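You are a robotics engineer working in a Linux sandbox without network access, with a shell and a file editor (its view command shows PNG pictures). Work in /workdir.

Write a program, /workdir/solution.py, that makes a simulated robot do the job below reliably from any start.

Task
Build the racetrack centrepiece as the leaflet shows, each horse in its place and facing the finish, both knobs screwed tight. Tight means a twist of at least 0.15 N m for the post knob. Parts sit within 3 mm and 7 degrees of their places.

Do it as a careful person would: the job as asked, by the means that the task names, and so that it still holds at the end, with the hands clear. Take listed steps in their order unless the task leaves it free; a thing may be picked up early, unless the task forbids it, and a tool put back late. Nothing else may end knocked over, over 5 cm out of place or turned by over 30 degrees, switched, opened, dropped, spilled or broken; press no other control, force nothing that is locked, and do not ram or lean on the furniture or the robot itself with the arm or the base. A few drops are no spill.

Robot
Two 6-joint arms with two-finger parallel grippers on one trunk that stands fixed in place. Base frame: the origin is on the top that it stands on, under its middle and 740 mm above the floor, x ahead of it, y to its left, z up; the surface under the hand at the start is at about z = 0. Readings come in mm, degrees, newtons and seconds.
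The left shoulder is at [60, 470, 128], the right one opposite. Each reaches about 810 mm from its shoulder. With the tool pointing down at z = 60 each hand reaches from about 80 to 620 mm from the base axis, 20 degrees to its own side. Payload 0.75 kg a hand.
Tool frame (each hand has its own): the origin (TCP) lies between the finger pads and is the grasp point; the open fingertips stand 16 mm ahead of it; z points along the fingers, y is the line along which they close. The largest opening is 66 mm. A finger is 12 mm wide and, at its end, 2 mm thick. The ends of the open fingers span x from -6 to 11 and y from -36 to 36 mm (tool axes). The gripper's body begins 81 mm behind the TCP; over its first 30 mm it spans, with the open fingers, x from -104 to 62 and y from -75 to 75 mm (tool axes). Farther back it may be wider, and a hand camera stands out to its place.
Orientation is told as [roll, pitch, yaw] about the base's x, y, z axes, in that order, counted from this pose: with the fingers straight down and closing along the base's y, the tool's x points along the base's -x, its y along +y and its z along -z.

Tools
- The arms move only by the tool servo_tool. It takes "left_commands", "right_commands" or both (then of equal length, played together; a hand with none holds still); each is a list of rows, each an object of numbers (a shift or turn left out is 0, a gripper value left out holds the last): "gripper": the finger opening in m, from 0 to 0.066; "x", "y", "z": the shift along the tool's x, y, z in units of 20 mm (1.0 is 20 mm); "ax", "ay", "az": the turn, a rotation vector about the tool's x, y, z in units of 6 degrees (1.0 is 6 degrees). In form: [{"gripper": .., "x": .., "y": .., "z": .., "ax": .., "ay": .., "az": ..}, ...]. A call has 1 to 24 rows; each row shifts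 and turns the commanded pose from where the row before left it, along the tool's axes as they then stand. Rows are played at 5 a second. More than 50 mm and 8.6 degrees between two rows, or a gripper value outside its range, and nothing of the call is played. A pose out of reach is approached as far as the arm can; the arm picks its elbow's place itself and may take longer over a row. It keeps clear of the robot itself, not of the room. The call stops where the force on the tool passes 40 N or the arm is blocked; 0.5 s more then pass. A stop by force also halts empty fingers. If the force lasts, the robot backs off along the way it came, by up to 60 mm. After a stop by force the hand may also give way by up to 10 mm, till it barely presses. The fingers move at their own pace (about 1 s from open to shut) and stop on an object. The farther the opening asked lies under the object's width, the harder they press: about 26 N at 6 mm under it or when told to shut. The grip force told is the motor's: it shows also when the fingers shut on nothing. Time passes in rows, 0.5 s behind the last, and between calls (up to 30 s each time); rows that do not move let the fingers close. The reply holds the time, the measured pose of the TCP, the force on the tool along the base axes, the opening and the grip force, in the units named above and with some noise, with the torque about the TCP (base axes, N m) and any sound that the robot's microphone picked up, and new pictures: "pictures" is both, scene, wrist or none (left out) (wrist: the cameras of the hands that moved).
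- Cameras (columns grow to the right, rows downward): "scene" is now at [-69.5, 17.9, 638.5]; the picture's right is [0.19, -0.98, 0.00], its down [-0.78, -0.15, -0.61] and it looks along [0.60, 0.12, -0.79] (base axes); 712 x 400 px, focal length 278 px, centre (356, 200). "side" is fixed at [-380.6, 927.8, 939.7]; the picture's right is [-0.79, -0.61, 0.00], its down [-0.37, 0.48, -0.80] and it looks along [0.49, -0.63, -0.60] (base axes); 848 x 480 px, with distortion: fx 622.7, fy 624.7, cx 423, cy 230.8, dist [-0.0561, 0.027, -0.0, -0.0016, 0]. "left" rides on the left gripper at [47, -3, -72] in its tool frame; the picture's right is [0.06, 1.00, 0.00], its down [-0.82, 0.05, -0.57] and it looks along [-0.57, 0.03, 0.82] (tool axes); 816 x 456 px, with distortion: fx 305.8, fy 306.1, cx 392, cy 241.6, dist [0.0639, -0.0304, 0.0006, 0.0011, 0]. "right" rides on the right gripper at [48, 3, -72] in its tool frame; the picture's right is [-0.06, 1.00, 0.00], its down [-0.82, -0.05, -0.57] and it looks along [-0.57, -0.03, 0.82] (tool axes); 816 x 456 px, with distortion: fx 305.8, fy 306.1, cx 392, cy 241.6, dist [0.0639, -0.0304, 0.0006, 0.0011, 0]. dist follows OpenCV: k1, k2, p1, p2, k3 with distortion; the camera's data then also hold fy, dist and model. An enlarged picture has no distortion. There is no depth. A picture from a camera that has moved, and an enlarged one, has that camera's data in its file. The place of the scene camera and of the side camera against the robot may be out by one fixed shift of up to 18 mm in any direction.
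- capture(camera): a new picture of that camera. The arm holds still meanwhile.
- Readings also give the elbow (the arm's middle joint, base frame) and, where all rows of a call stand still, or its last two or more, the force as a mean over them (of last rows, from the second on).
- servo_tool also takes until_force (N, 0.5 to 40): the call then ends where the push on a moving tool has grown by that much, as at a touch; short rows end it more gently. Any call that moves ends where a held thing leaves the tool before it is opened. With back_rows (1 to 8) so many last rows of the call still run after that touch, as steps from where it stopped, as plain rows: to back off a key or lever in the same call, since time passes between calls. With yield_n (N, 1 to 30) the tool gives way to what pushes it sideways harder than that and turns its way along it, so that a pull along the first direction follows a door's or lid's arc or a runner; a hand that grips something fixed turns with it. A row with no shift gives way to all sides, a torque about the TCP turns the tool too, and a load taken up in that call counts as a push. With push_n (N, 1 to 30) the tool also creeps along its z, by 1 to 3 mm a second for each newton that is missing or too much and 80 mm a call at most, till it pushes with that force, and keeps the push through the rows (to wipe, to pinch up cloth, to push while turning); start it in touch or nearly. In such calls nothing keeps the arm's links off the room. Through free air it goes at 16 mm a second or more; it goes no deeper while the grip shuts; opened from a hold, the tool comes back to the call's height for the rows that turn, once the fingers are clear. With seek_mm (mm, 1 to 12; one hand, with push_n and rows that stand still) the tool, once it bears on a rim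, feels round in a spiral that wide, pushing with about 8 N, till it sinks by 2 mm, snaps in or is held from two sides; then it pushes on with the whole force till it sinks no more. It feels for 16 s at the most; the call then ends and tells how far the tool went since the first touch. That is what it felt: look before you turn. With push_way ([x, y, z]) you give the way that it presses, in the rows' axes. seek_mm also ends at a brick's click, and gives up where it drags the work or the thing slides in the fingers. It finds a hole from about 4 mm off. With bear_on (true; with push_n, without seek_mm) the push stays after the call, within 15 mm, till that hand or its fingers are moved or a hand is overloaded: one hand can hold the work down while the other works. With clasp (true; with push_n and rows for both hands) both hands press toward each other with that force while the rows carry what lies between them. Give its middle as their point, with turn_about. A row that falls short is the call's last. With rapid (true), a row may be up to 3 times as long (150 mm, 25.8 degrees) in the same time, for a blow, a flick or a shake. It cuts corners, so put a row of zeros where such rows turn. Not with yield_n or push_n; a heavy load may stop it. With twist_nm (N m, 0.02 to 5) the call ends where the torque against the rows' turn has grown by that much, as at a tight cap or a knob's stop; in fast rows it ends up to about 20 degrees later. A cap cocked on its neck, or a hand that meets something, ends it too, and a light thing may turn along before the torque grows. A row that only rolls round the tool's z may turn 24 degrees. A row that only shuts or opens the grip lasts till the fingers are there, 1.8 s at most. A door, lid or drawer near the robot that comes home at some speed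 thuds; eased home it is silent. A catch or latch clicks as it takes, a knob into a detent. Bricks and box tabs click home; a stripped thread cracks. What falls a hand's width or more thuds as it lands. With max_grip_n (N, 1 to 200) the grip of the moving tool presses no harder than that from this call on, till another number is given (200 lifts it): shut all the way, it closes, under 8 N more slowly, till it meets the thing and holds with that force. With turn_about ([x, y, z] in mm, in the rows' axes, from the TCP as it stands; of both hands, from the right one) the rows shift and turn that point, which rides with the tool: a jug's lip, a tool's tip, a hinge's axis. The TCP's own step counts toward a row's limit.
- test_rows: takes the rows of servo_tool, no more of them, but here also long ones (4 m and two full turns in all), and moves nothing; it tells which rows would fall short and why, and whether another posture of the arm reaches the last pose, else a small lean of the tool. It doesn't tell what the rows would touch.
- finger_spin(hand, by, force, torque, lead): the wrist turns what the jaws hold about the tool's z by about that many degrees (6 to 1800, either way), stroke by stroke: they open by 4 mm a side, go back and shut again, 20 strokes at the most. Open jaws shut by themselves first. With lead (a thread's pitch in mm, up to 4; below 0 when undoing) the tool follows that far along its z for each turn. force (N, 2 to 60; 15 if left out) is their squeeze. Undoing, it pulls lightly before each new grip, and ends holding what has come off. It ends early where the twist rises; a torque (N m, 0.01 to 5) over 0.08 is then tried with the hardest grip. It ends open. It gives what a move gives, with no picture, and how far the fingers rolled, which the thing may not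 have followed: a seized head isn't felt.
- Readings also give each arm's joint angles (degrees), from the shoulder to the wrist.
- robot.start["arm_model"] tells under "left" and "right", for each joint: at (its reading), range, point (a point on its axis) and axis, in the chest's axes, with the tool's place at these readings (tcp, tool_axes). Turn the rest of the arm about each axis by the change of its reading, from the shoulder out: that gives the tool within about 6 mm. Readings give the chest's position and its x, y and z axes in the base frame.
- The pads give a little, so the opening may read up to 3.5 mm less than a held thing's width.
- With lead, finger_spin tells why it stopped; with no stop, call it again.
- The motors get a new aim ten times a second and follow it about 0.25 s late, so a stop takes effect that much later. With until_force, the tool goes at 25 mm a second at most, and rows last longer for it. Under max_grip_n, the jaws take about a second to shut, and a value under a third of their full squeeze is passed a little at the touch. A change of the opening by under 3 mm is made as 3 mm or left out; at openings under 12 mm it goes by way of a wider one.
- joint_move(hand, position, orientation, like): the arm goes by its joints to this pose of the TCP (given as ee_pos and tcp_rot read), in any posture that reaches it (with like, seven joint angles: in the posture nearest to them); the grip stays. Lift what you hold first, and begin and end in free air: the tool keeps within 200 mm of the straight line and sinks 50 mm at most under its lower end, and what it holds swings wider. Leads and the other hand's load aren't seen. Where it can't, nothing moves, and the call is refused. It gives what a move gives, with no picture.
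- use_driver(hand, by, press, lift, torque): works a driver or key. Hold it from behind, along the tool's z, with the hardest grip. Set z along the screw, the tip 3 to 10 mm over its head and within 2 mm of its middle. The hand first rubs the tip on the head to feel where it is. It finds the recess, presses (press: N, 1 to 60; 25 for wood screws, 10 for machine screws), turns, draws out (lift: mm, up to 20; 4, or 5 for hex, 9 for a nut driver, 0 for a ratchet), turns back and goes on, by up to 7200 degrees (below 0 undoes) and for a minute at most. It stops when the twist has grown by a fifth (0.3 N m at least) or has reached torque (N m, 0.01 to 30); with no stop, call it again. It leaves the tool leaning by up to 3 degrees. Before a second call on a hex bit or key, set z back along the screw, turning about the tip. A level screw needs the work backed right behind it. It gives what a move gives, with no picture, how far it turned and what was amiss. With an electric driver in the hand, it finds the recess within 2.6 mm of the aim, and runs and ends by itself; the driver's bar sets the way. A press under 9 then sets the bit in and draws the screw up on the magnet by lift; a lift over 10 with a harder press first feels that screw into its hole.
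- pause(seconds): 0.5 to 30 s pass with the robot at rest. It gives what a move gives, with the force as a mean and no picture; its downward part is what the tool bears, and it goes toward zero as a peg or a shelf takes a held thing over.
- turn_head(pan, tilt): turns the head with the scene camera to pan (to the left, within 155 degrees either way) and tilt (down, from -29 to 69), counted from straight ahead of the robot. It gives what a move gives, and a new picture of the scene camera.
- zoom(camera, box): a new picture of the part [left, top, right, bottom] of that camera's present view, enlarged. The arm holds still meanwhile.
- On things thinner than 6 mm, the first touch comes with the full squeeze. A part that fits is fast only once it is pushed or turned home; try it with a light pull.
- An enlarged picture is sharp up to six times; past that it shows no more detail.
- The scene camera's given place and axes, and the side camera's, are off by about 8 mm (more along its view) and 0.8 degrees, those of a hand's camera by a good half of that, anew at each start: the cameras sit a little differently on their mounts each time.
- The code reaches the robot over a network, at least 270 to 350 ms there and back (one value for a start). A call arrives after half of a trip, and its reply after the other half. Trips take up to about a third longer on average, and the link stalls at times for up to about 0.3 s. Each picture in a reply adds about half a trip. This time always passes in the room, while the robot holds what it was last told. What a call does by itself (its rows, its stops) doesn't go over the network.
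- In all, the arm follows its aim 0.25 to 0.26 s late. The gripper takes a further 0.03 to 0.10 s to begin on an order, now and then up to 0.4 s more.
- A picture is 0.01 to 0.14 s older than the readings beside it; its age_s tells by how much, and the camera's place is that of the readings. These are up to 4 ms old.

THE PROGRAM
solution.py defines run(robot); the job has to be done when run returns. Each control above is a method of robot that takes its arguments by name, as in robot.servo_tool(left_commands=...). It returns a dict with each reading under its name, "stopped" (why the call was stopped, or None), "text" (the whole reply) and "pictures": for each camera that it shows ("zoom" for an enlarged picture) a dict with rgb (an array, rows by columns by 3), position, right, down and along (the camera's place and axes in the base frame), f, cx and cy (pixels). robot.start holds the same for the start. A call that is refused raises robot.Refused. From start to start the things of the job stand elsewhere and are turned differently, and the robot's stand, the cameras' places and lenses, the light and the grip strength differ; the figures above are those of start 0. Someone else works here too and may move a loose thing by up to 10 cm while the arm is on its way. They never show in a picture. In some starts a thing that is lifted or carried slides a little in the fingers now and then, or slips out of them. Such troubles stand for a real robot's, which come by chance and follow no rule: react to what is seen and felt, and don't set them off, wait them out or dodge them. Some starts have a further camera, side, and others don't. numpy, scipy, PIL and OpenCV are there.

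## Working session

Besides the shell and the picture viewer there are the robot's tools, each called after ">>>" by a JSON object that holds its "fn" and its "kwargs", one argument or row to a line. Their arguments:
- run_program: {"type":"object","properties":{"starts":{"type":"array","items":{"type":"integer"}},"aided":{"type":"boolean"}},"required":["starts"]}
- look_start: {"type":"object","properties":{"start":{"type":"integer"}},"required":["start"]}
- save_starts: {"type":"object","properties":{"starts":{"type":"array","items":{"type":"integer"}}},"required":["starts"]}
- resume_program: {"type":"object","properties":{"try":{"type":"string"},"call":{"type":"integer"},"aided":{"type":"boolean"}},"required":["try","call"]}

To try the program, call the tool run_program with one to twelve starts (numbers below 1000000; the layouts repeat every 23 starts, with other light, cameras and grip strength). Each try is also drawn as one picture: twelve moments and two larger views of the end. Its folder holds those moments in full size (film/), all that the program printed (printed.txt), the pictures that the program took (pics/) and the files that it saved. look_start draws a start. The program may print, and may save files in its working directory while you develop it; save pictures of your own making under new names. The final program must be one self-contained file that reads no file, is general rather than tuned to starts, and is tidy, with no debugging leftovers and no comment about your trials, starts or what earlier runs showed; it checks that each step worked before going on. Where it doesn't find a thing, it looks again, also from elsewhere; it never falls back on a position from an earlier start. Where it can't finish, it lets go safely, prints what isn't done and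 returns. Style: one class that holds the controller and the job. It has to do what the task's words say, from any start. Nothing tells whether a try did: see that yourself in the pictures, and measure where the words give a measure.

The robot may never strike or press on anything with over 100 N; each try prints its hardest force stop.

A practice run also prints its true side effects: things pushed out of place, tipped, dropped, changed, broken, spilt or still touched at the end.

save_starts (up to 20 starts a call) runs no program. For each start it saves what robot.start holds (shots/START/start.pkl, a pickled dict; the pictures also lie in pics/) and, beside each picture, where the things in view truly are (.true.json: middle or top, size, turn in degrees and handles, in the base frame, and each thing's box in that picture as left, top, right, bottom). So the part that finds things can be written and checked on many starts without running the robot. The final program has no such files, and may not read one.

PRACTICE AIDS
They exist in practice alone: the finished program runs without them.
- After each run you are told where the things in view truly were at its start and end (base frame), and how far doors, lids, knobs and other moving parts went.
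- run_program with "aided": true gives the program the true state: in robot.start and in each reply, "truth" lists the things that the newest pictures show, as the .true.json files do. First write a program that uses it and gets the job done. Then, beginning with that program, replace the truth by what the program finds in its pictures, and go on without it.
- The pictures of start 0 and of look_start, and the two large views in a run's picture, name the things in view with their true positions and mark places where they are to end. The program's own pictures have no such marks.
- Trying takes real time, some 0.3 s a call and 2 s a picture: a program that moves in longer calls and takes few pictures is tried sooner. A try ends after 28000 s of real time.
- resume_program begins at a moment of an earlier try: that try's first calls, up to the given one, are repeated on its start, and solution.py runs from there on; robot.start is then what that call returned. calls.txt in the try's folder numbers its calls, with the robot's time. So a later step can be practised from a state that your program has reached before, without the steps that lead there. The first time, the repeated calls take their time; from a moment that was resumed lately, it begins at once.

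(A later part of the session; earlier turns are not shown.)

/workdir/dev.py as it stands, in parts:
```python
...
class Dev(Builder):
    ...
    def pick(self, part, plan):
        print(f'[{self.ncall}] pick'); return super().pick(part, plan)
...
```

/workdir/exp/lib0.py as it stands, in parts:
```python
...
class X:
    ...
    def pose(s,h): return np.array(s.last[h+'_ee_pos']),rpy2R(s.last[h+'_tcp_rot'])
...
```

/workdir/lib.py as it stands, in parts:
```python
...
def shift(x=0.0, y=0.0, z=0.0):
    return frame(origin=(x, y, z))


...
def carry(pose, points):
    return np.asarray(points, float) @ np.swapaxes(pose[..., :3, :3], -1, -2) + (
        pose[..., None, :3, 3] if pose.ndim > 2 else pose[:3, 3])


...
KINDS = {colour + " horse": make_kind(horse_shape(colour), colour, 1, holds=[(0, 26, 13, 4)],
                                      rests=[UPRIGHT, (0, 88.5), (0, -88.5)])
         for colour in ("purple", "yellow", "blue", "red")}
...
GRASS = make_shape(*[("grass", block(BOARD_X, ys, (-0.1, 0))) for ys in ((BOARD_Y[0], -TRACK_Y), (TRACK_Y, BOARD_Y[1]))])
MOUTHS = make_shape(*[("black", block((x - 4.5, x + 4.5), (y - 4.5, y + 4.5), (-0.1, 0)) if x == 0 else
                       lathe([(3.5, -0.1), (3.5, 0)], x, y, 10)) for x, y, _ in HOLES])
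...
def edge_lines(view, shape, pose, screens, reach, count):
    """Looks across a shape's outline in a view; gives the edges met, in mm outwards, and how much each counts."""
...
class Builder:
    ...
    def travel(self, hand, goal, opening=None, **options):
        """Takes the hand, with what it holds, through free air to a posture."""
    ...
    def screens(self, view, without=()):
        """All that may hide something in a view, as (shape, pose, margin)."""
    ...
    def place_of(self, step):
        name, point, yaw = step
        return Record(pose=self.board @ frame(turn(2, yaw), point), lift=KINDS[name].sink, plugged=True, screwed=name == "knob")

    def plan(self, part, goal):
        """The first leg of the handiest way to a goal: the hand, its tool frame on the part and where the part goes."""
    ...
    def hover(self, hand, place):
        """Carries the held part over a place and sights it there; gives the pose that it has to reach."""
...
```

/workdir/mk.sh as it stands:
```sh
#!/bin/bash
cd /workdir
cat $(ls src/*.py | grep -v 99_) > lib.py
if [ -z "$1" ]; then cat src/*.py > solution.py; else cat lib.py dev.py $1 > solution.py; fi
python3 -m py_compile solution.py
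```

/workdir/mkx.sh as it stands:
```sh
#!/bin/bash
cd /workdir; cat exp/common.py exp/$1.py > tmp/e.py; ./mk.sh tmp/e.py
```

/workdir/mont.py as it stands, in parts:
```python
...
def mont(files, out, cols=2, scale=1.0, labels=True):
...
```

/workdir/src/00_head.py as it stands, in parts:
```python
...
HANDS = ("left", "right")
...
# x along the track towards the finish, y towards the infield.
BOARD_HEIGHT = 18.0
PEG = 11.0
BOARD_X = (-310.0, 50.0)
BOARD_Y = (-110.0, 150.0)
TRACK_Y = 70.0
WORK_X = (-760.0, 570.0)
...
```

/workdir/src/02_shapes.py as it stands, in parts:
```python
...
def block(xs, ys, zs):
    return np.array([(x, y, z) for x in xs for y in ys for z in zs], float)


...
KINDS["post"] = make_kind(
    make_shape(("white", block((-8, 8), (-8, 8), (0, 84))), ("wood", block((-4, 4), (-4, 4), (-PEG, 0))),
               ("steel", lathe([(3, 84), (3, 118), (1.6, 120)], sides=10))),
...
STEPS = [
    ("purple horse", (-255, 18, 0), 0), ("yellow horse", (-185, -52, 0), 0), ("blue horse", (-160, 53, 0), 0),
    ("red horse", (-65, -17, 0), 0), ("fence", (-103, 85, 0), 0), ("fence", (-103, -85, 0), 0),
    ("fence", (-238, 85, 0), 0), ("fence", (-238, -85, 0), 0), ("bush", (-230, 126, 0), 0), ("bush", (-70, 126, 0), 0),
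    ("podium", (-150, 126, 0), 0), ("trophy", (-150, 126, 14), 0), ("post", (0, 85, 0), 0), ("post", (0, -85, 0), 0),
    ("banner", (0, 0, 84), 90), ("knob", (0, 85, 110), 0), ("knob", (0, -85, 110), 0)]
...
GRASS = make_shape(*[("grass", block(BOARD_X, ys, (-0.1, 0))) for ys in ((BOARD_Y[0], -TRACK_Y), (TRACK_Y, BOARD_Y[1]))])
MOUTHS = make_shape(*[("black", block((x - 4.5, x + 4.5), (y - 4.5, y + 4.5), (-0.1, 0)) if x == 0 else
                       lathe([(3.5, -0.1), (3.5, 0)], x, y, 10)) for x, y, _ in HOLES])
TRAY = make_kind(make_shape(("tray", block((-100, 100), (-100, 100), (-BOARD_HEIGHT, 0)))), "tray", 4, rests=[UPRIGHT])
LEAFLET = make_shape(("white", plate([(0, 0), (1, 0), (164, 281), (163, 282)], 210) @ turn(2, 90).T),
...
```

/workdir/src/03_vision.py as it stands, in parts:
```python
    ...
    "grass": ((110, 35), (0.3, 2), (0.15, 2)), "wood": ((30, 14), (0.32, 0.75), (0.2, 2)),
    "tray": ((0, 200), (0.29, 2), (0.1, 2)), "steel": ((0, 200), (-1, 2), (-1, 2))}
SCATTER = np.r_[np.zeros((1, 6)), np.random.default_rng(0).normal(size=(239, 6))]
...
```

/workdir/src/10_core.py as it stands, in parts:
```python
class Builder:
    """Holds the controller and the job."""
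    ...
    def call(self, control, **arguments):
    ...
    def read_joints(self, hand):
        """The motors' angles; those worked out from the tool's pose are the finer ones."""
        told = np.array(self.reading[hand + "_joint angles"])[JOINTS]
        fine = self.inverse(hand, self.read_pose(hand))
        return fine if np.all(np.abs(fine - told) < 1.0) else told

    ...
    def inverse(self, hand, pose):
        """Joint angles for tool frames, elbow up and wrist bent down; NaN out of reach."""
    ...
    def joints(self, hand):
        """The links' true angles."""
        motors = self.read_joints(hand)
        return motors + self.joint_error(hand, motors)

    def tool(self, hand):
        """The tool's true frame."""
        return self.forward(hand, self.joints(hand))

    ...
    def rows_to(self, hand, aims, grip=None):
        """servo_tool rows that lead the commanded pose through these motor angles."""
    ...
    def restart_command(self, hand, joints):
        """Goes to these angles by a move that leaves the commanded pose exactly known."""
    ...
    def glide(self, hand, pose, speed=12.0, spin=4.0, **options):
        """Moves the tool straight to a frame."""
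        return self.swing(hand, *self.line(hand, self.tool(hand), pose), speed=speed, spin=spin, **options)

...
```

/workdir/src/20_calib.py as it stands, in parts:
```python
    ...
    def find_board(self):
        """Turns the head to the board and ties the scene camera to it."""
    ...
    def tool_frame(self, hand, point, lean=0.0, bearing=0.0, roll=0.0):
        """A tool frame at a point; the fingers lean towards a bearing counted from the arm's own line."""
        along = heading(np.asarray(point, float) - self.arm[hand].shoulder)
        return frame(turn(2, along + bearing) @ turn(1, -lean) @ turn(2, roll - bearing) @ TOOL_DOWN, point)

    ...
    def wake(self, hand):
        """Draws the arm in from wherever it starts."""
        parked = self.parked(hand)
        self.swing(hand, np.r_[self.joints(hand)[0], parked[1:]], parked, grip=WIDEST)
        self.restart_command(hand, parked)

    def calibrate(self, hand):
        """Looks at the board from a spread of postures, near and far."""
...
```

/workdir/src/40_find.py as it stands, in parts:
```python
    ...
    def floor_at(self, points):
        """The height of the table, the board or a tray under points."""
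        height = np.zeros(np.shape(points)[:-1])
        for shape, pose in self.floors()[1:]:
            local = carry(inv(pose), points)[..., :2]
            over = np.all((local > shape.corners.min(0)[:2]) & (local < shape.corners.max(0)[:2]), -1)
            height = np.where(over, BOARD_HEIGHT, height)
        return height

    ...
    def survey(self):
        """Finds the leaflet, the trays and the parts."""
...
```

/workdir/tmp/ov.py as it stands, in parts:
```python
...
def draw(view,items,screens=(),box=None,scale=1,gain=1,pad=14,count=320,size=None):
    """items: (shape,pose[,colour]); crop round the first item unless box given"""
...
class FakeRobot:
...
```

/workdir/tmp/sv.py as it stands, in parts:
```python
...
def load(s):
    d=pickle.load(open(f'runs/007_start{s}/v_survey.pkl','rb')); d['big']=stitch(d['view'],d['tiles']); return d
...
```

View /workdir/runs/009_start1/film.png

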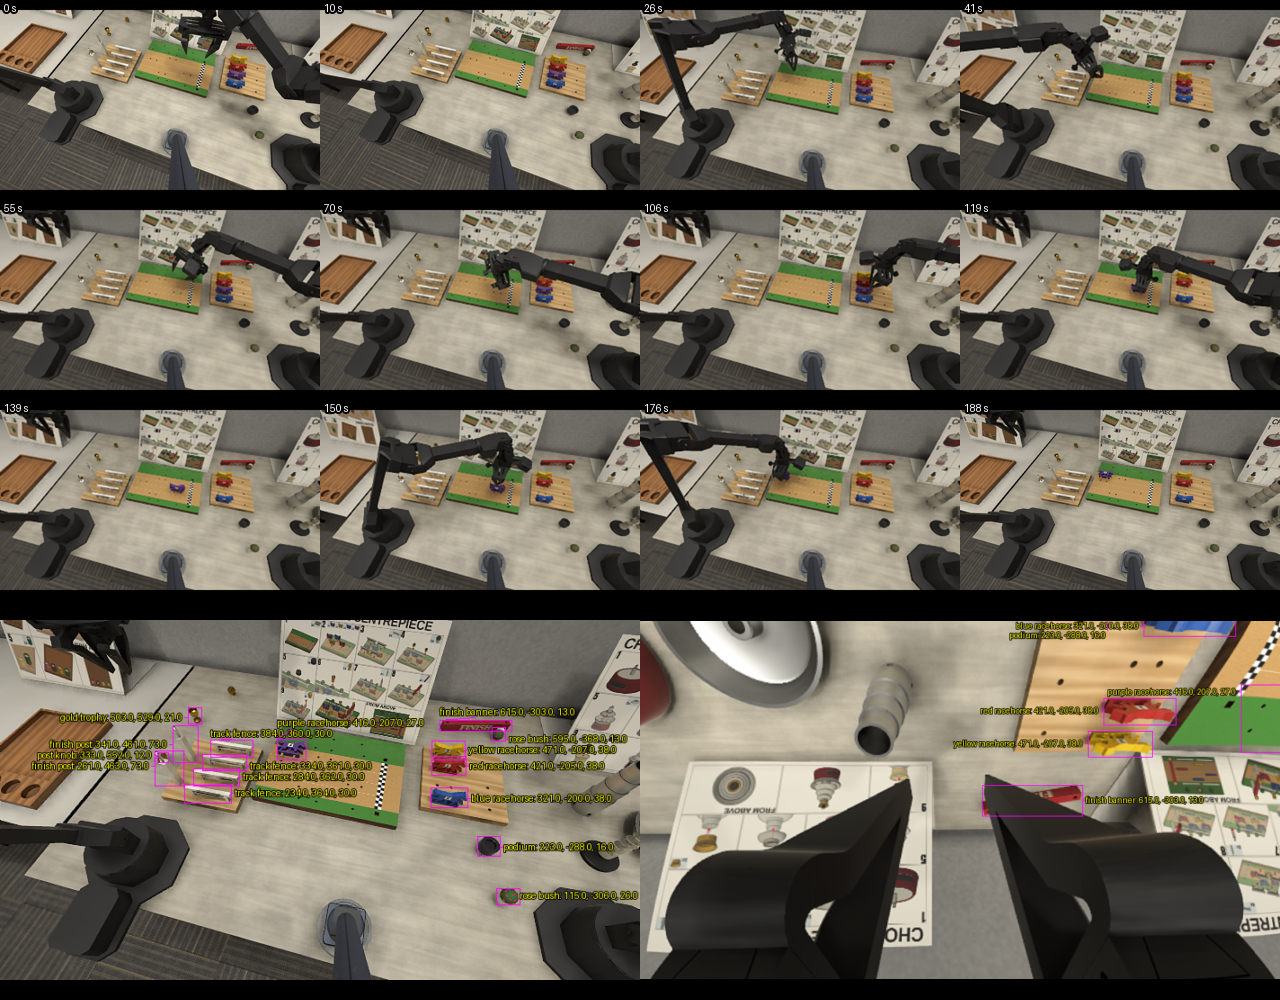

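```bash
cd /workdir && cat >> tmp/ov.py <<'E'
def loadv(f,s=0):
    v,st=pickle.load(open(f,'rb')); v.rgb=np.ascontiguousarray(cv2.imdecode(v.rgb,1)[:,:,::-1])
    b=Builder(FakeRobot(0)); b.__dict__.update(st)
    for p in b.parts: p.kind=KINDS[p.name]
    for a in b.arm.values():
        if a.held: a.held.part=b.parts[a.held.part]
    return b,v
def moves(run):
    """(call no, hand, control, kw, aim, motors, reading) for each move"""
    b=Builder(FakeRobot(0)); out=[]
    for n,(c,kw,r) in enumerate(pickle.load(open(f'{run}/log.pkl','rb')),1):
        b.reading.update(r)
        for h in HANDS:
            if c in('servo_tool','joint_move') and (h+'_commands' in kw or kw.get('hand')==h): out.append((n,h,c,kw,r['aim'][h],b.read_joints(h),r))
    return out
E
cat > tmp/l2.py <<'E'
import sys; sys.path.insert(0,'tmp')
from ov import *
run,h,a,z=sys.argv[1],sys.argv[2],int(sys.argv[3]),int(sys.argv[4]); prev=None
f=lambda v,p='%6.2f':' '.join(p%x for x in v)
for n,hh,c,kw,aim,mot,r in moves(run):
    if hh!=h: continue
    if prev is not None and a<=n<=z: print('%3d %2d'%(n,len(kw.get(h+'_commands',[]))),'dA',f(aim-prev[0]),'|dM',f(mot-prev[1]),'|lag',f(aim-mot,'%5.2f'),'|',f(mot[1:3],'%3.0f'))
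    prev=(aim,mot)
E
python3 tmp/l2.py runs/009_start1 right 20 53; python3 tmp/l2.py runs/009_start1 left 60 80; ls runs/009_start1/v
cat > tmp/t13.py <<'E'
import sys; sys.path.insert(0,'tmp')
from ov import *
ims=[]
for f in sys.argv[1:]:
    b,v=loadv(f); H,W=v.rgb.shape[:2]
    it=[(MOUTHS,b.board),(GRASS,b.board,(255,0,255))]+[(a.held.part.kind.shape,b.tool(h)@a.held.in_hand,(0,255,255)) for h,a in b.arm.items() if a.held]
    ims.append(draw(v,it,b.screens(v),box=np.array([0,0,W,H]),size=(800,450),count=600))
mont(ims,'tmp/a.png',2)
E
python3 tmp/t13.py runs/009_start1/v/004[45]*
```

```text
 20 10 dA   1.61 -16.42  46.27  -2.61 -51.27 -48.78 |dM   1.38 -13.47  44.12  -2.52 -50.05 -48.73 |lag  0.31 -2.54 -0.32 -0.11 -0.06 -0.08 |  30  67
 21 10 dA -10.59   7.46  -6.44  20.09   3.77 -71.43 |dM -10.20   5.20  -5.93  19.91   3.69 -71.35 |lag -0.09 -0.27 -0.84  0.07  0.03 -0.16 |  35  61
 22 14 dA   6.37   3.69  -8.62   5.43  25.46  93.06 |dM   6.14   4.04  -8.82   5.17  25.29  92.58 |lag  0.14 -0.63 -0.63  0.33  0.19  0.32 |  39  53
 23 10 dA   7.09 -21.35  23.72 -25.19  -8.03  48.80 |dM   6.97 -19.42  22.90 -24.40  -7.65  48.76 |lag  0.26 -2.56  0.19 -0.47 -0.19  0.36 |  20  76
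 24 10 dA   1.02  20.55 -20.46 -25.06   1.61  50.63 |dM   1.08  18.06 -18.82 -25.25   1.21  50.83 |lag  0.21 -0.08 -1.45 -0.28  0.20  0.16 |  38  57
 25 12 dA  -0.68  -7.08   9.92  11.45 -31.30  58.03 |dM  -0.39  -4.45   8.70  10.99 -31.00  58.23 |lag -0.08 -2.71 -0.23  0.18 -0.10 -0.04 |  33  65
 26 18 dA  -3.89 -22.02  22.92  14.13   2.13 -129.84 |dM  -3.80 -22.48  22.59  14.01   2.20 -129.62 |lag -0.17 -2.25  0.11  0.30 -0.18 -0.26 |  11  88
 27 15 dA -61.58 -31.92  10.78  -0.02  36.20   0.79 |dM -61.58 -32.72  10.98   0.12  35.38   0.44 |lag -0.17 -1.46 -0.10  0.16  0.64  0.09 | -22  99
 38 14 dA  36.55  33.37   2.67   6.85 -30.08 -53.82 |dM  36.05  31.91   2.92   6.83 -29.59 -53.69 |lag  0.33  0.00 -0.34  0.18  0.16 -0.04 |  10 102
 39  7 dA   1.00   5.02   4.15   0.56  -9.17  -0.36 |dM   1.06   5.27   3.47   0.59  -8.54  -0.10 |lag  0.27 -0.25  0.34  0.15 -0.48 -0.30 |  15 105
 40  2 dA   0.08  -2.00  -1.30  -0.48   0.00   0.78 |dM   0.01  -0.21  -0.44  -0.02   0.01  -0.03 |lag  0.35 -2.04 -0.52 -0.31 -0.49  0.52 |  15 105
 41  2 dA   0.07  -0.29   1.27  -0.04  -0.01   0.08 |dM   0.02  -0.24   0.37  -0.19  -0.01   0.12 |lag  0.39 -2.08  0.37 -0.16 -0.49  0.48 |  15 105
 42  1 dA   0.00   0.00   0.00   0.00   0.00   0.00 |dM  -0.02  -0.06   0.13   0.01  -0.07  -0.03 |lag  0.41 -2.02  0.23 -0.16 -0.42  0.51 |  15 105
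 43  5 dA   0.05  -2.27  -3.09  -0.24   5.23   0.64 |dM   0.01  -2.06  -2.04  -0.31   4.65   0.47 |lag  0.44 -2.23 -0.82 -0.10  0.16  0.67 |  13 103
 44 10 dA  21.86  29.35 -44.87  -3.38  15.57  24.66 |dM  21.83  27.41 -44.76  -3.12  15.83  24.88 |lag  0.47 -0.29 -0.92 -0.36 -0.10  0.45 |  40  59
 46  3 dA  -0.87   0.61   1.71   0.70  -2.36  -1.35 |dM  -0.40   0.03   1.60   0.22  -2.45  -0.99 |lag  0.00  0.29 -0.81  0.13 -0.01  0.09 |  40  60
 47  2 dA   0.57   0.24  -1.01  -0.38   1.01   0.81 |dM   0.20   0.28  -0.57  -0.47   0.53   0.93 |lag  0.37  0.25 -1.25  0.22  0.47 -0.04 |  41  60
 48  2 dA   0.00   0.04  -0.42   0.39  -0.69  -0.51 |dM   0.02   0.39  -0.60   0.39  -0.05  -0.28 |lag  0.35 -0.09 -1.07  0.22 -0.17 -0.27 |  41  59
 49  2 dA   0.00  -2.25   0.00   0.00   0.00  -0.17 |dM   0.08   0.05  -0.15   0.04  -0.11  -0.32 |lag  0.27 -2.39 -0.93  0.18 -0.05 -0.12 |  41  59
 50  6 dA  -0.41   2.79   2.40   0.06  -2.57  -0.11 |dM  -0.07  -0.40   0.89   0.07  -1.83  -0.27 |lag -0.07  0.79  0.58  0.18 -0.80  0.04 |  41  60
 51 23 dA  -0.02  -2.27   0.00  -0.12   0.00  -0.02 |dM   0.05   0.23  -0.33   0.01   0.00   0.25 |lag -0.14 -1.71  0.91  0.04 -0.80 -0.23 |  41  60
 52  1 dA   0.00   0.00   0.00   0.00   0.00   0.00 |dM  -0.12  -0.01   0.01   0.02  -0.00  -0.13 |lag -0.02 -1.70  0.90  0.02 -0.80 -0.10 |  41  60
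 53  6 dA  -0.44  -4.20  -5.95  -0.01   8.90   0.36 |dM  -0.59  -3.14  -3.77   0.06   7.63  -0.10 |lag  0.13 -2.76 -1.28 -0.04  0.46  0.36 |  38  56
 66 17 dA  58.03  62.76 -44.97  -0.47  -6.75 -36.43 |dM  57.70  61.90 -45.39  -0.32  -6.02 -36.09 |lag -0.01 -0.29 -0.99  0.02 -0.09 -0.57 |  39  54
 67  7 dA   0.75   1.11   9.83   0.47  -9.65   2.61 |dM   0.62   1.15   8.92   0.31  -9.84   1.99 |lag  0.13 -0.32 -0.08  0.18  0.11  0.05 |  40  63
 68  2 dA  -0.38  -2.00  -1.30  -0.49   1.00  -0.80 |dM  -0.05   0.03  -0.21  -0.37   0.54  -0.49 |lag -0.20 -2.36 -1.16  0.07  0.57 -0.26 |  41  63
 69  2 dA   0.00  -0.52  -0.18   0.45   0.03   0.55 |dM   0.05  -0.11  -0.15   0.20   0.14   0.11 |lag -0.25 -2.77 -1.19  0.32  0.46  0.19 |  40  62
 70  1 dA   0.00   0.00   0.00   0.00   0.00   0.00 |dM  -0.05  -0.11  -0.15   0.20   0.14   0.11 |lag -0.20 -2.66 -1.04  0.12  0.32  0.08 |  40  62
 71  5 dA   0.00  -1.41  -2.54  -0.23   3.37  -0.45 |dM  -0.05  -0.86  -3.23  -0.05   3.82   0.00 |lag -0.15 -3.21 -0.35 -0.06 -0.13 -0.37 |  39  59
 72  9 dA -18.51 -18.85  37.98  -0.65 -15.54 -18.69 |dM -18.02 -21.46  36.83  -0.67 -15.21 -18.48 |lag -0.63 -0.60  0.79 -0.04 -0.46 -0.59 |  18  96
 74  3 dA   0.93   1.35  -0.04  -1.14  -0.40   1.14 |dM   0.45   1.15   0.32  -1.11  -0.65   0.94 |lag -0.16 -0.40  0.43 -0.07 -0.21 -0.39 |  19  96
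 75  2 dA  -0.35  -2.47   0.00  -0.03  -0.11  -0.48 |dM  -0.21  -0.08   0.01  -0.04  -0.12  -0.70 |lag -0.29 -2.79  0.43 -0.06 -0.20 -0.17 |  19  96
 76  2 dA  -0.06  -0.14   0.00   0.00  -0.02   0.19 |dM  -0.04  -0.07  -0.00  -0.07  -0.01  -0.01 |lag -0.32 -2.87  0.43  0.01 -0.21  0.04 |  19  96
 77  2 dA  -0.04  -0.10   0.00   0.34   0.00   0.10 |dM  -0.10  -0.53   0.18   0.28  -0.12   0.07 |lag -0.26 -2.44  0.25  0.08 -0.09  0.07 |  18  96
 78  7 dA   0.23   3.92   1.31  -0.38  -2.74   0.12 |dM  -0.03   1.40   1.04  -0.30  -2.51   0.24 |lag  0.01  0.08  0.52 -0.00 -0.31 -0.05 |  20  97
 79 23 dA   0.01  -0.00  -1.22   0.19   0.70   0.03 |dM  -0.15  -0.37   0.53  -0.01  -0.16  -0.04 |lag  0.16  0.46 -1.23  0.19  0.55  0.02 |  19  98
 80  1 dA   0.00   0.00   0.00   0.00   0.00   0.00 |dM   0.22   0.45  -0.17  -0.04   0.43   0.16 |lag -0.06  0.00 -1.06  0.23  0.11 -0.14 |  20  98
0038_right.pkl
0044_right.pkl
0045_zoom.pkl
0053_right.pkl
0054_zoom.pkl
0066_left.pkl
0072_left.pkl
0073_zoom.pkl
0081_left.pkl
0082_zoom.pkl
```

View /workdir/tmp/a.png

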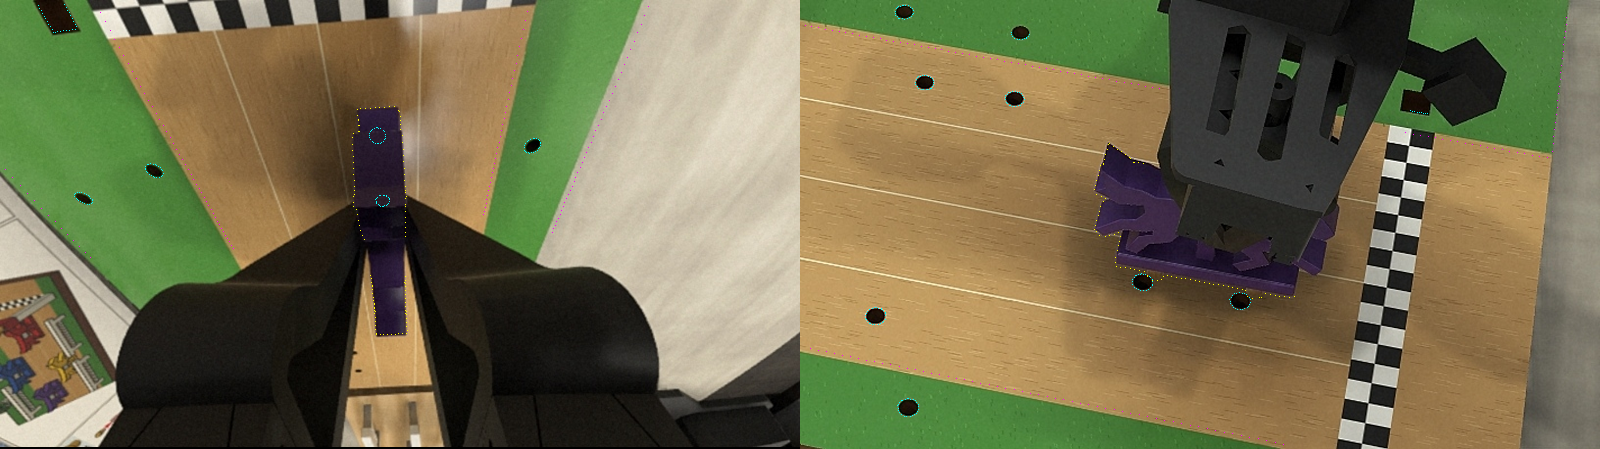

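```bash
cd /workdir && cat > tmp/t14.py <<'E'
import sys; sys.path.insert(0,'tmp')
from ov import *
for f in sorted(glob.glob('runs/009_start[04]/v/00[45]*_zoom.pkl')):
    b,v=loadv(f); sc=b.screens(v)
    r=edge_lines(v,MOUTHS,b.board,sc,3,600); sq=np.abs(carry(inv(b.board),r.points)[:,0])<10
    g=edge_lines(v,GRASS,b.board,sc,3,600); L=carry(inv(b.board),g.points); o=g.outward@b.board[:3,:3]
    print(f[-28:],'round',np.percentile(r.place[~sq,0],[15,50,85]),r.weight[~sq,0].mean().round(2),'square',sq.any() and np.percentile(r.place[sq,0],[15,50,85]),
      'grass',[(y,np.median(g.place[m,0]).round(2)) for y in(-110,-70,70,150) if (m:=np.abs(L[:,1]-y)<.5).sum()>5],[(x,np.median(g.place[m,0]).round(2)) for x in(-310,50) if (m:=np.abs(L[:,0]-x)<.5).sum()>5])
E
python3 tmp/t14.py | sed 's/np.float64//g'
```

```text
s/009_start0/v/0044_zoom.pkl round [-0.46 -0.39 -0.31] 0.45 square [-2.99  0.43  1.65] grass [(-70, (-1.77)), (70, (-1.77))] [(50, (-0.05))]
s/009_start0/v/0052_zoom.pkl round [-0.46 -0.4  -0.32] 0.45 square [0.42 0.55 0.73] grass [(-110, (-2.59)), (-70, (-1.75)), (70, (-1.78))] [(50, (-0.07))]
s/009_start4/v/0043_zoom.pkl round [-0.46 -0.39 -0.34] 0.45 square False grass [(70, (-1.76))] [(-310, (-0.08))]
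s/009_start4/v/0052_zoom.pkl round [-2.87 -1.74  0.79] 0.45 square False grass [(70, (-2.73))] [(-310, (1.56))]
```

```bash
cd /workdir && python3 - <<'E'
p='src/00_head.py'; s=open(p).read()
s=s.replace("BOARD_HEIGHT = 18.0\n","BOARD_HEIGHT = 20.0\nTRAY_HEIGHT = 18.0\n").replace("TRACK_Y = 70.0","TRACK_Y = 72.0").replace("BOARD_Y = (-110.0, 150.0)","BOARD_Y = (-108.0, 150.0)")
open(p,'w').write(s)
p='src/02_shapes.py'; s=open(p).read()
s=s.replace('("black", block((x - 4.5, x + 4.5), (y - 4.5, y + 4.5), (-0.1, 0))','("dark", block((x - 5, x + 5), (y - 5, y + 5), (-0.1, 0))').replace("[(3.5, -0.1), (3.5, 0)]","[(3.15, -0.1), (3.15, 0)]")
s=s.replace('block((-100, 100), (-100, 100), (-BOARD_HEIGHT, 0))','block((-100, 100), (-100, 100), (-TRAY_HEIGHT, 0))').replace("block((-4, 4), (-4, 4), (-PEG, 0))","block((-4.8, 4.8), (-4.8, 4.8), (-PEG, 0))")
open(p,'w').write(s)
p='src/03_vision.py'; s=open(p).read()
s=s.replace('"steel": (','"dark": ((0, 200), (-1, 2), (-1, 0.3)), "steel": (')
open(p,'w').write(s)
p='src/40_find.py'; s=open(p).read()
s=s.replace("height = np.where(over, BOARD_HEIGHT, height)","height = np.where(over, pose[2, 3], height)")
open(p,'w').write(s)
E
./mkx.sh e7; sed -i 's/for y in(-110,-70,70,150)/for y in(-108,-72,72,150)/; s#\[04\]/v/00\[45\]\*_zoom#[14]/v/00[478]*#' tmp/t14.py; python3 tmp/t14.py | sed 's/np.float64//g'
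cat > exp/e8.py <<'E'
def raw(b,h,aims,rest=0):
    return b.call('servo_tool',**{h+'_commands':b.rows_to(h,np.array(aims))+[{}]*rest})
def main(b):
    for h in HANDS: b.wake(h)
    b.find_board(); h='right'; b.calibrate(h); b.survey(); arm=b.arm[h]
    q=b.inverse(h,b.tool_frame(h,carry(b.board,(-65,-17,90))))
    b.travel(h,q,rest=1); print('A',b.ncall)
    for k in range(4): b.call('pause',seconds=0.5)
    print('B',b.ncall); a0=arm.aim.copy(); w=np.array([.4,1,.7,.5,.5,.5])
    for k in list(range(1,5))+list(range(3,-16,-1))+list(range(-14,3)): raw(b,h,[a0+w*0.25*k])
    print('C',b.ncall); c=a0-np.array([0,1.2,.3,0,0,0]); rng=np.random.default_rng(0)
    amp=np.array([.45,1.8,1.0,.4,.6,.6])
    for k in range(8):
        raw(b,h,[c+rng.normal(size=6)*amp*1.3]*2)
        raw(b,h,[c+amp*s for s in ((1,-.9,.8,-.7,.55,-.4,.25,0) if k%2 else (1,1,-.8,-.8,.6,.6,-.4,-.4,.2,0))])
    print('D',b.ncall)
    for k in range(8):
        raw(b,h,[c+rng.normal(size=6)*amp*1.3]*2)
        raw(b,h,[a0-amp*s for s in (2.6,2.6,1.8,1.2,.7,.3,.1,0)])
    print('E',b.ncall)
    part=b.parts[0]; goal=b.place_of(STEPS[3]); plan=b.plan(part,goal)
    while not b.pick(part,plan): plan=b.plan(part,goal)
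    for off in [(0,0),(2.5,0),(0,2.5),(-3,2),(0,-4),(-4,-1)]:
        target,err=b.hover(h,goal); tool=target@inv(arm.held.in_hand)
        b.glide(h,shift(*off,goal.lift+1)@tool,speed=6,rest=1); g0=(b.tool(h)-tool)[:3,3]; t=b.reading['t']; c0=arm.command.copy()
        r=b.call('servo_tool',**{h+'_commands':[{}]*2},push_n=8,seek_mm=5,push_way=(tool[:3,:3].T@(0,0,-1)).tolist())
        print('SEEK',b.ncall,off,g0,'->',(b.tool(h)-tool)[:3,3],'dt %.1f'%(b.reading['t']-t),r['stopped'],r[h+'_force'],[l for l in r['text'].split('\n') if not l.startswith(('left','right','chest','head','t:'))])
        m=b.read_joints(h); b.call('servo_tool',**{h+'_commands':[{}]*2}); print('   still',b.read_joints(h)-m,b.reading[h+'_force'])
        up=tool[:3,:3].T@(0,0,1)*.5; b.call('servo_tool',**{h+'_commands':[dict(zip('xyz',map(float,up)))]*3})
        print('   up',(b.tool(h)-tool)[:3,3],'lag vs old',b.inverse(h,shift(z=30)@c0)-b.read_joints(h))
        b.restart_command(h,b.joints(h))
E
./mkx.sh e8
```

```text
/009_start1/v/0044_right.pkl round [-0.82 -0.05  1.03] 0.84 square [-0.18  0.26  0.33] grass [(-108, (-0.61)), (-72, (-0.27)), (72, (-0.32)), (150, (1.91))] []
s/009_start1/v/0045_zoom.pkl round [-0.06  0.01  0.09] 1.0 square [0.09 0.1  0.19] grass [(-72, (0.02)), (72, (-0.21))] [(50, (0.07))]
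s/009_start1/v/0072_left.pkl round [-3.   -2.02  1.96] 0.76 square False grass [(-108, (1.67)), (-72, (-2.74)), (72, (2.29)), (150, (0.18))] [(-310, (0.06))]
s/009_start1/v/0073_zoom.pkl round [-1.66 -0.53  1.44] 0.98 square False grass [(72, (1.48)), (150, (0.55))] []
s/009_start1/v/0081_left.pkl round [-3.1  -0.5   1.74] 0.77 square [-2.8 -0.2  2.6] grass [(-108, (1.5)), (-72, (-2.64)), (72, (2.57)), (150, (-0.03))] [(-310, (0.01)), (50, (-0.47))]
s/009_start1/v/0082_zoom.pkl round [-1.6  -0.4   1.55] 0.94 square False grass [(-72, (-1.33)), (72, (1.46)), (150, (0.54))] []
/009_start4/v/0042_right.pkl round [-0.28 -0.02  1.75] 0.9 square False grass [(-108, (-0.82)), (-72, (-0.16)), (72, (-0.48)), (150, (1.89))] [(-310, (-0.03))]
s/009_start4/v/0043_zoom.pkl round [-0.13 -0.07 -0.02] 1.0 square False grass [(72, (-0.22))] [(-310, (-0.08))]
s/009_start4/v/0070_left.pkl round [-2.1  -0.12  2.2 ] 0.74 square False grass [(-108, (-1.26)), (-72, (0.29)), (72, (-0.41)), (150, (1.97))] [(-310, (2.03))]
s/009_start4/v/0071_zoom.pkl round [-1.98 -0.79  1.28] 0.94 square False grass [(72, (-0.94)), (150, (2.75))] []
s/009_start4/v/0076_left.pkl round [-2.05 -0.99  1.29] 0.69 square [-1.66 -0.23  1.04] grass [(-108, (-1.66)), (-72, (0.63)), (72, (-0.6)), (150, (2.71))] [(-310, (2.1)), (50, (-1.3))]
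s/009_start4/v/0077_zoom.pkl round [-2.04 -0.77  1.28] 0.94 square False grass [(72, (-0.97))] []
s/009_start4/v/0089_left.pkl round [-2.06 -0.74  1.26] 0.67 square [-1.48 -0.35  0.85] grass [(-108, (-1.33)), (-72, (0.38)), (72, (-0.2)), (150, (2.42))] [(-310, (1.86)), (50, (-1.06))]
```

>>> {"fn": "run_program", "kwargs": {
  "starts": [0,4]
}}

```text
start 0: the program ran to its end; ended at 333 s after 150 calls; force stops 0; side effects: rt purple is still touched; picture: runs/010_start0/film.png
truly, at the start (base frame, mm): track fence middle [202.0, 368.0, 30.0], turned -93.0 degrees; track fence middle [252.0, 365.0, 30.0], turned -93.0 degrees; track fence middle [302.0, 362.0, 30.0], turned -93.0 degrees; track fence middle [352.0, 359.0, 30.0], turned -93.0 degrees; red racehorse middle [397.0, -226.0, 38.0], turned -96.0 degrees; blue racehorse middle [298.0, -215.0, 38.0], turned -96.0 degrees; yellow racehorse middle [447.0, -232.0, 38.0], turned -96.0 degrees; purple racehorse middle [348.0, -221.0, 38.0], turned -96.0 degrees; finish post middle [233.0, 467.0, 73.0], turned -93.0 degrees; finish post middle [313.0, 462.0, 73.0], turned -93.0 degrees; finish banner middle [566.0, -274.0, 13.0], turned 85.0 degrees; rose bush middle [253.0, -305.0, 26.0], turned -115.0 degrees; rose bush middle [200.0, -360.0, 26.0], turned -3.0 degrees; podium middle [151.0, -272.0, 16.0], turned -160.0 degrees; gold trophy middle [654.0, 333.0, 21.0], turned 103.0 degrees; post knob middle [506.0, 542.0, 12.0], turned 87.0 degrees
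truly, at the end (base frame, mm): track fence middle [202.0, 368.0, 30.0], turned -93.0 degrees; track fence middle [252.0, 365.0, 30.0], turned -93.0 degrees; track fence middle [302.0, 362.0, 30.0], turned -93.0 degrees; track fence middle [352.0, 359.0, 30.0], turned -93.0 degrees; red racehorse middle [397.0, -227.0, 38.0], turned -96.0 degrees; blue racehorse middle [298.0, -216.0, 38.0], turned -96.0 degrees; yellow racehorse middle [447.0, -232.0, 38.0], turned -96.0 degrees; purple racehorse middle [331.0, -17.0, 53.0], turned -93.0 degrees; finish post middle [233.0, 467.0, 73.0], turned -93.0 degrees; finish post middle [313.0, 462.0, 73.0], turned -93.0 degrees; finish banner middle [566.0, -274.0, 13.0], turned 85.0 degrees; rose bush middle [253.0, -305.0, 26.0], turned -115.0 degrees; rose bush middle [200.0, -360.0, 26.0], turned -3.0 degrees; podium middle [151.0, -272.0, 16.0], turned -160.0 degrees; gold trophy middle [654.0, 333.0, 21.0], turned 103.0 degrees; post knob middle [506.0, 542.0, 12.0], turned 87.0 degrees

start 4: the program ran to its end; ended at 308 s after 150 calls; force stops 0; side effects: rt purple is still touched; picture: runs/010_start4/film.png
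truly, at the start (base frame, mm): track fence middle [229.0, 304.0, 30.0], turned -89.0 degrees; track fence middle [279.0, 305.0, 30.0], turned -89.0 degrees; track fence middle [329.0, 306.0, 30.0], turned -89.0 degrees; track fence middle [379.0, 306.0, 30.0], turned -89.0 degrees; red racehorse middle [352.0, -277.0, 38.0], turned -89.0 degrees; blue racehorse middle [252.0, -280.0, 38.0], turned -89.0 degrees; yellow racehorse middle [402.0, -276.0, 38.0], turned -89.0 degrees; purple racehorse middle [302.0, -279.0, 38.0], turned -89.0 degrees; finish post middle [253.0, 405.0, 73.0], turned -89.0 degrees; finish post middle [333.0, 406.0, 73.0], turned -89.0 degrees; finish banner middle [536.0, -310.0, 13.0], turned 146.0 degrees; rose bush middle [180.0, -353.0, 26.0], turned 95.0 degrees; rose bush middle [542.0, -440.0, 26.0], turned 20.0 degrees; podium middle [313.0, -499.0, 16.0], turned 77.0 degrees; gold trophy middle [550.0, 304.0, 21.0], turned 4.0 degrees; post knob middle [469.0, 279.0, 12.0], turned -57.0 degrees
truly, at the end (base frame, mm): track fence middle [229.0, 304.0, 30.0], turned -89.0 degrees; track fence middle [279.0, 305.0, 30.0], turned -89.0 degrees; track fence middle [329.0, 306.0, 30.0], turned -89.0 degrees; track fence middle [379.0, 306.0, 30.0], turned -89.0 degrees; red racehorse middle [352.0, -277.0, 38.0], turned -89.0 degrees; blue racehorse middle [252.0, -280.0, 38.0], turned -89.0 degrees; yellow racehorse middle [402.0, -276.0, 38.0], turned -89.0 degrees; purple racehorse middle [302.0, -77.0, 55.0], turned -89.0 degrees; finish post middle [253.0, 405.0, 73.0], turned -89.0 degrees; finish post middle [333.0, 406.0, 73.0], turned -89.0 degrees; finish banner middle [536.0, -310.0, 13.0], turned 146.0 degrees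; rose bush middle [180.0, -353.0, 26.0], turned 95.0 degrees; rose bush middle [542.0, -440.0, 26.0], turned 20.0 degrees; podium middle [313.0, -499.0, 16.0], turned 77.0 degrees; gold trophy middle [550.0, 304.0, 21.0], turned 4.0 degrees; post knob middle [469.0, 279.0, 12.0], turned -57.0 degrees
```

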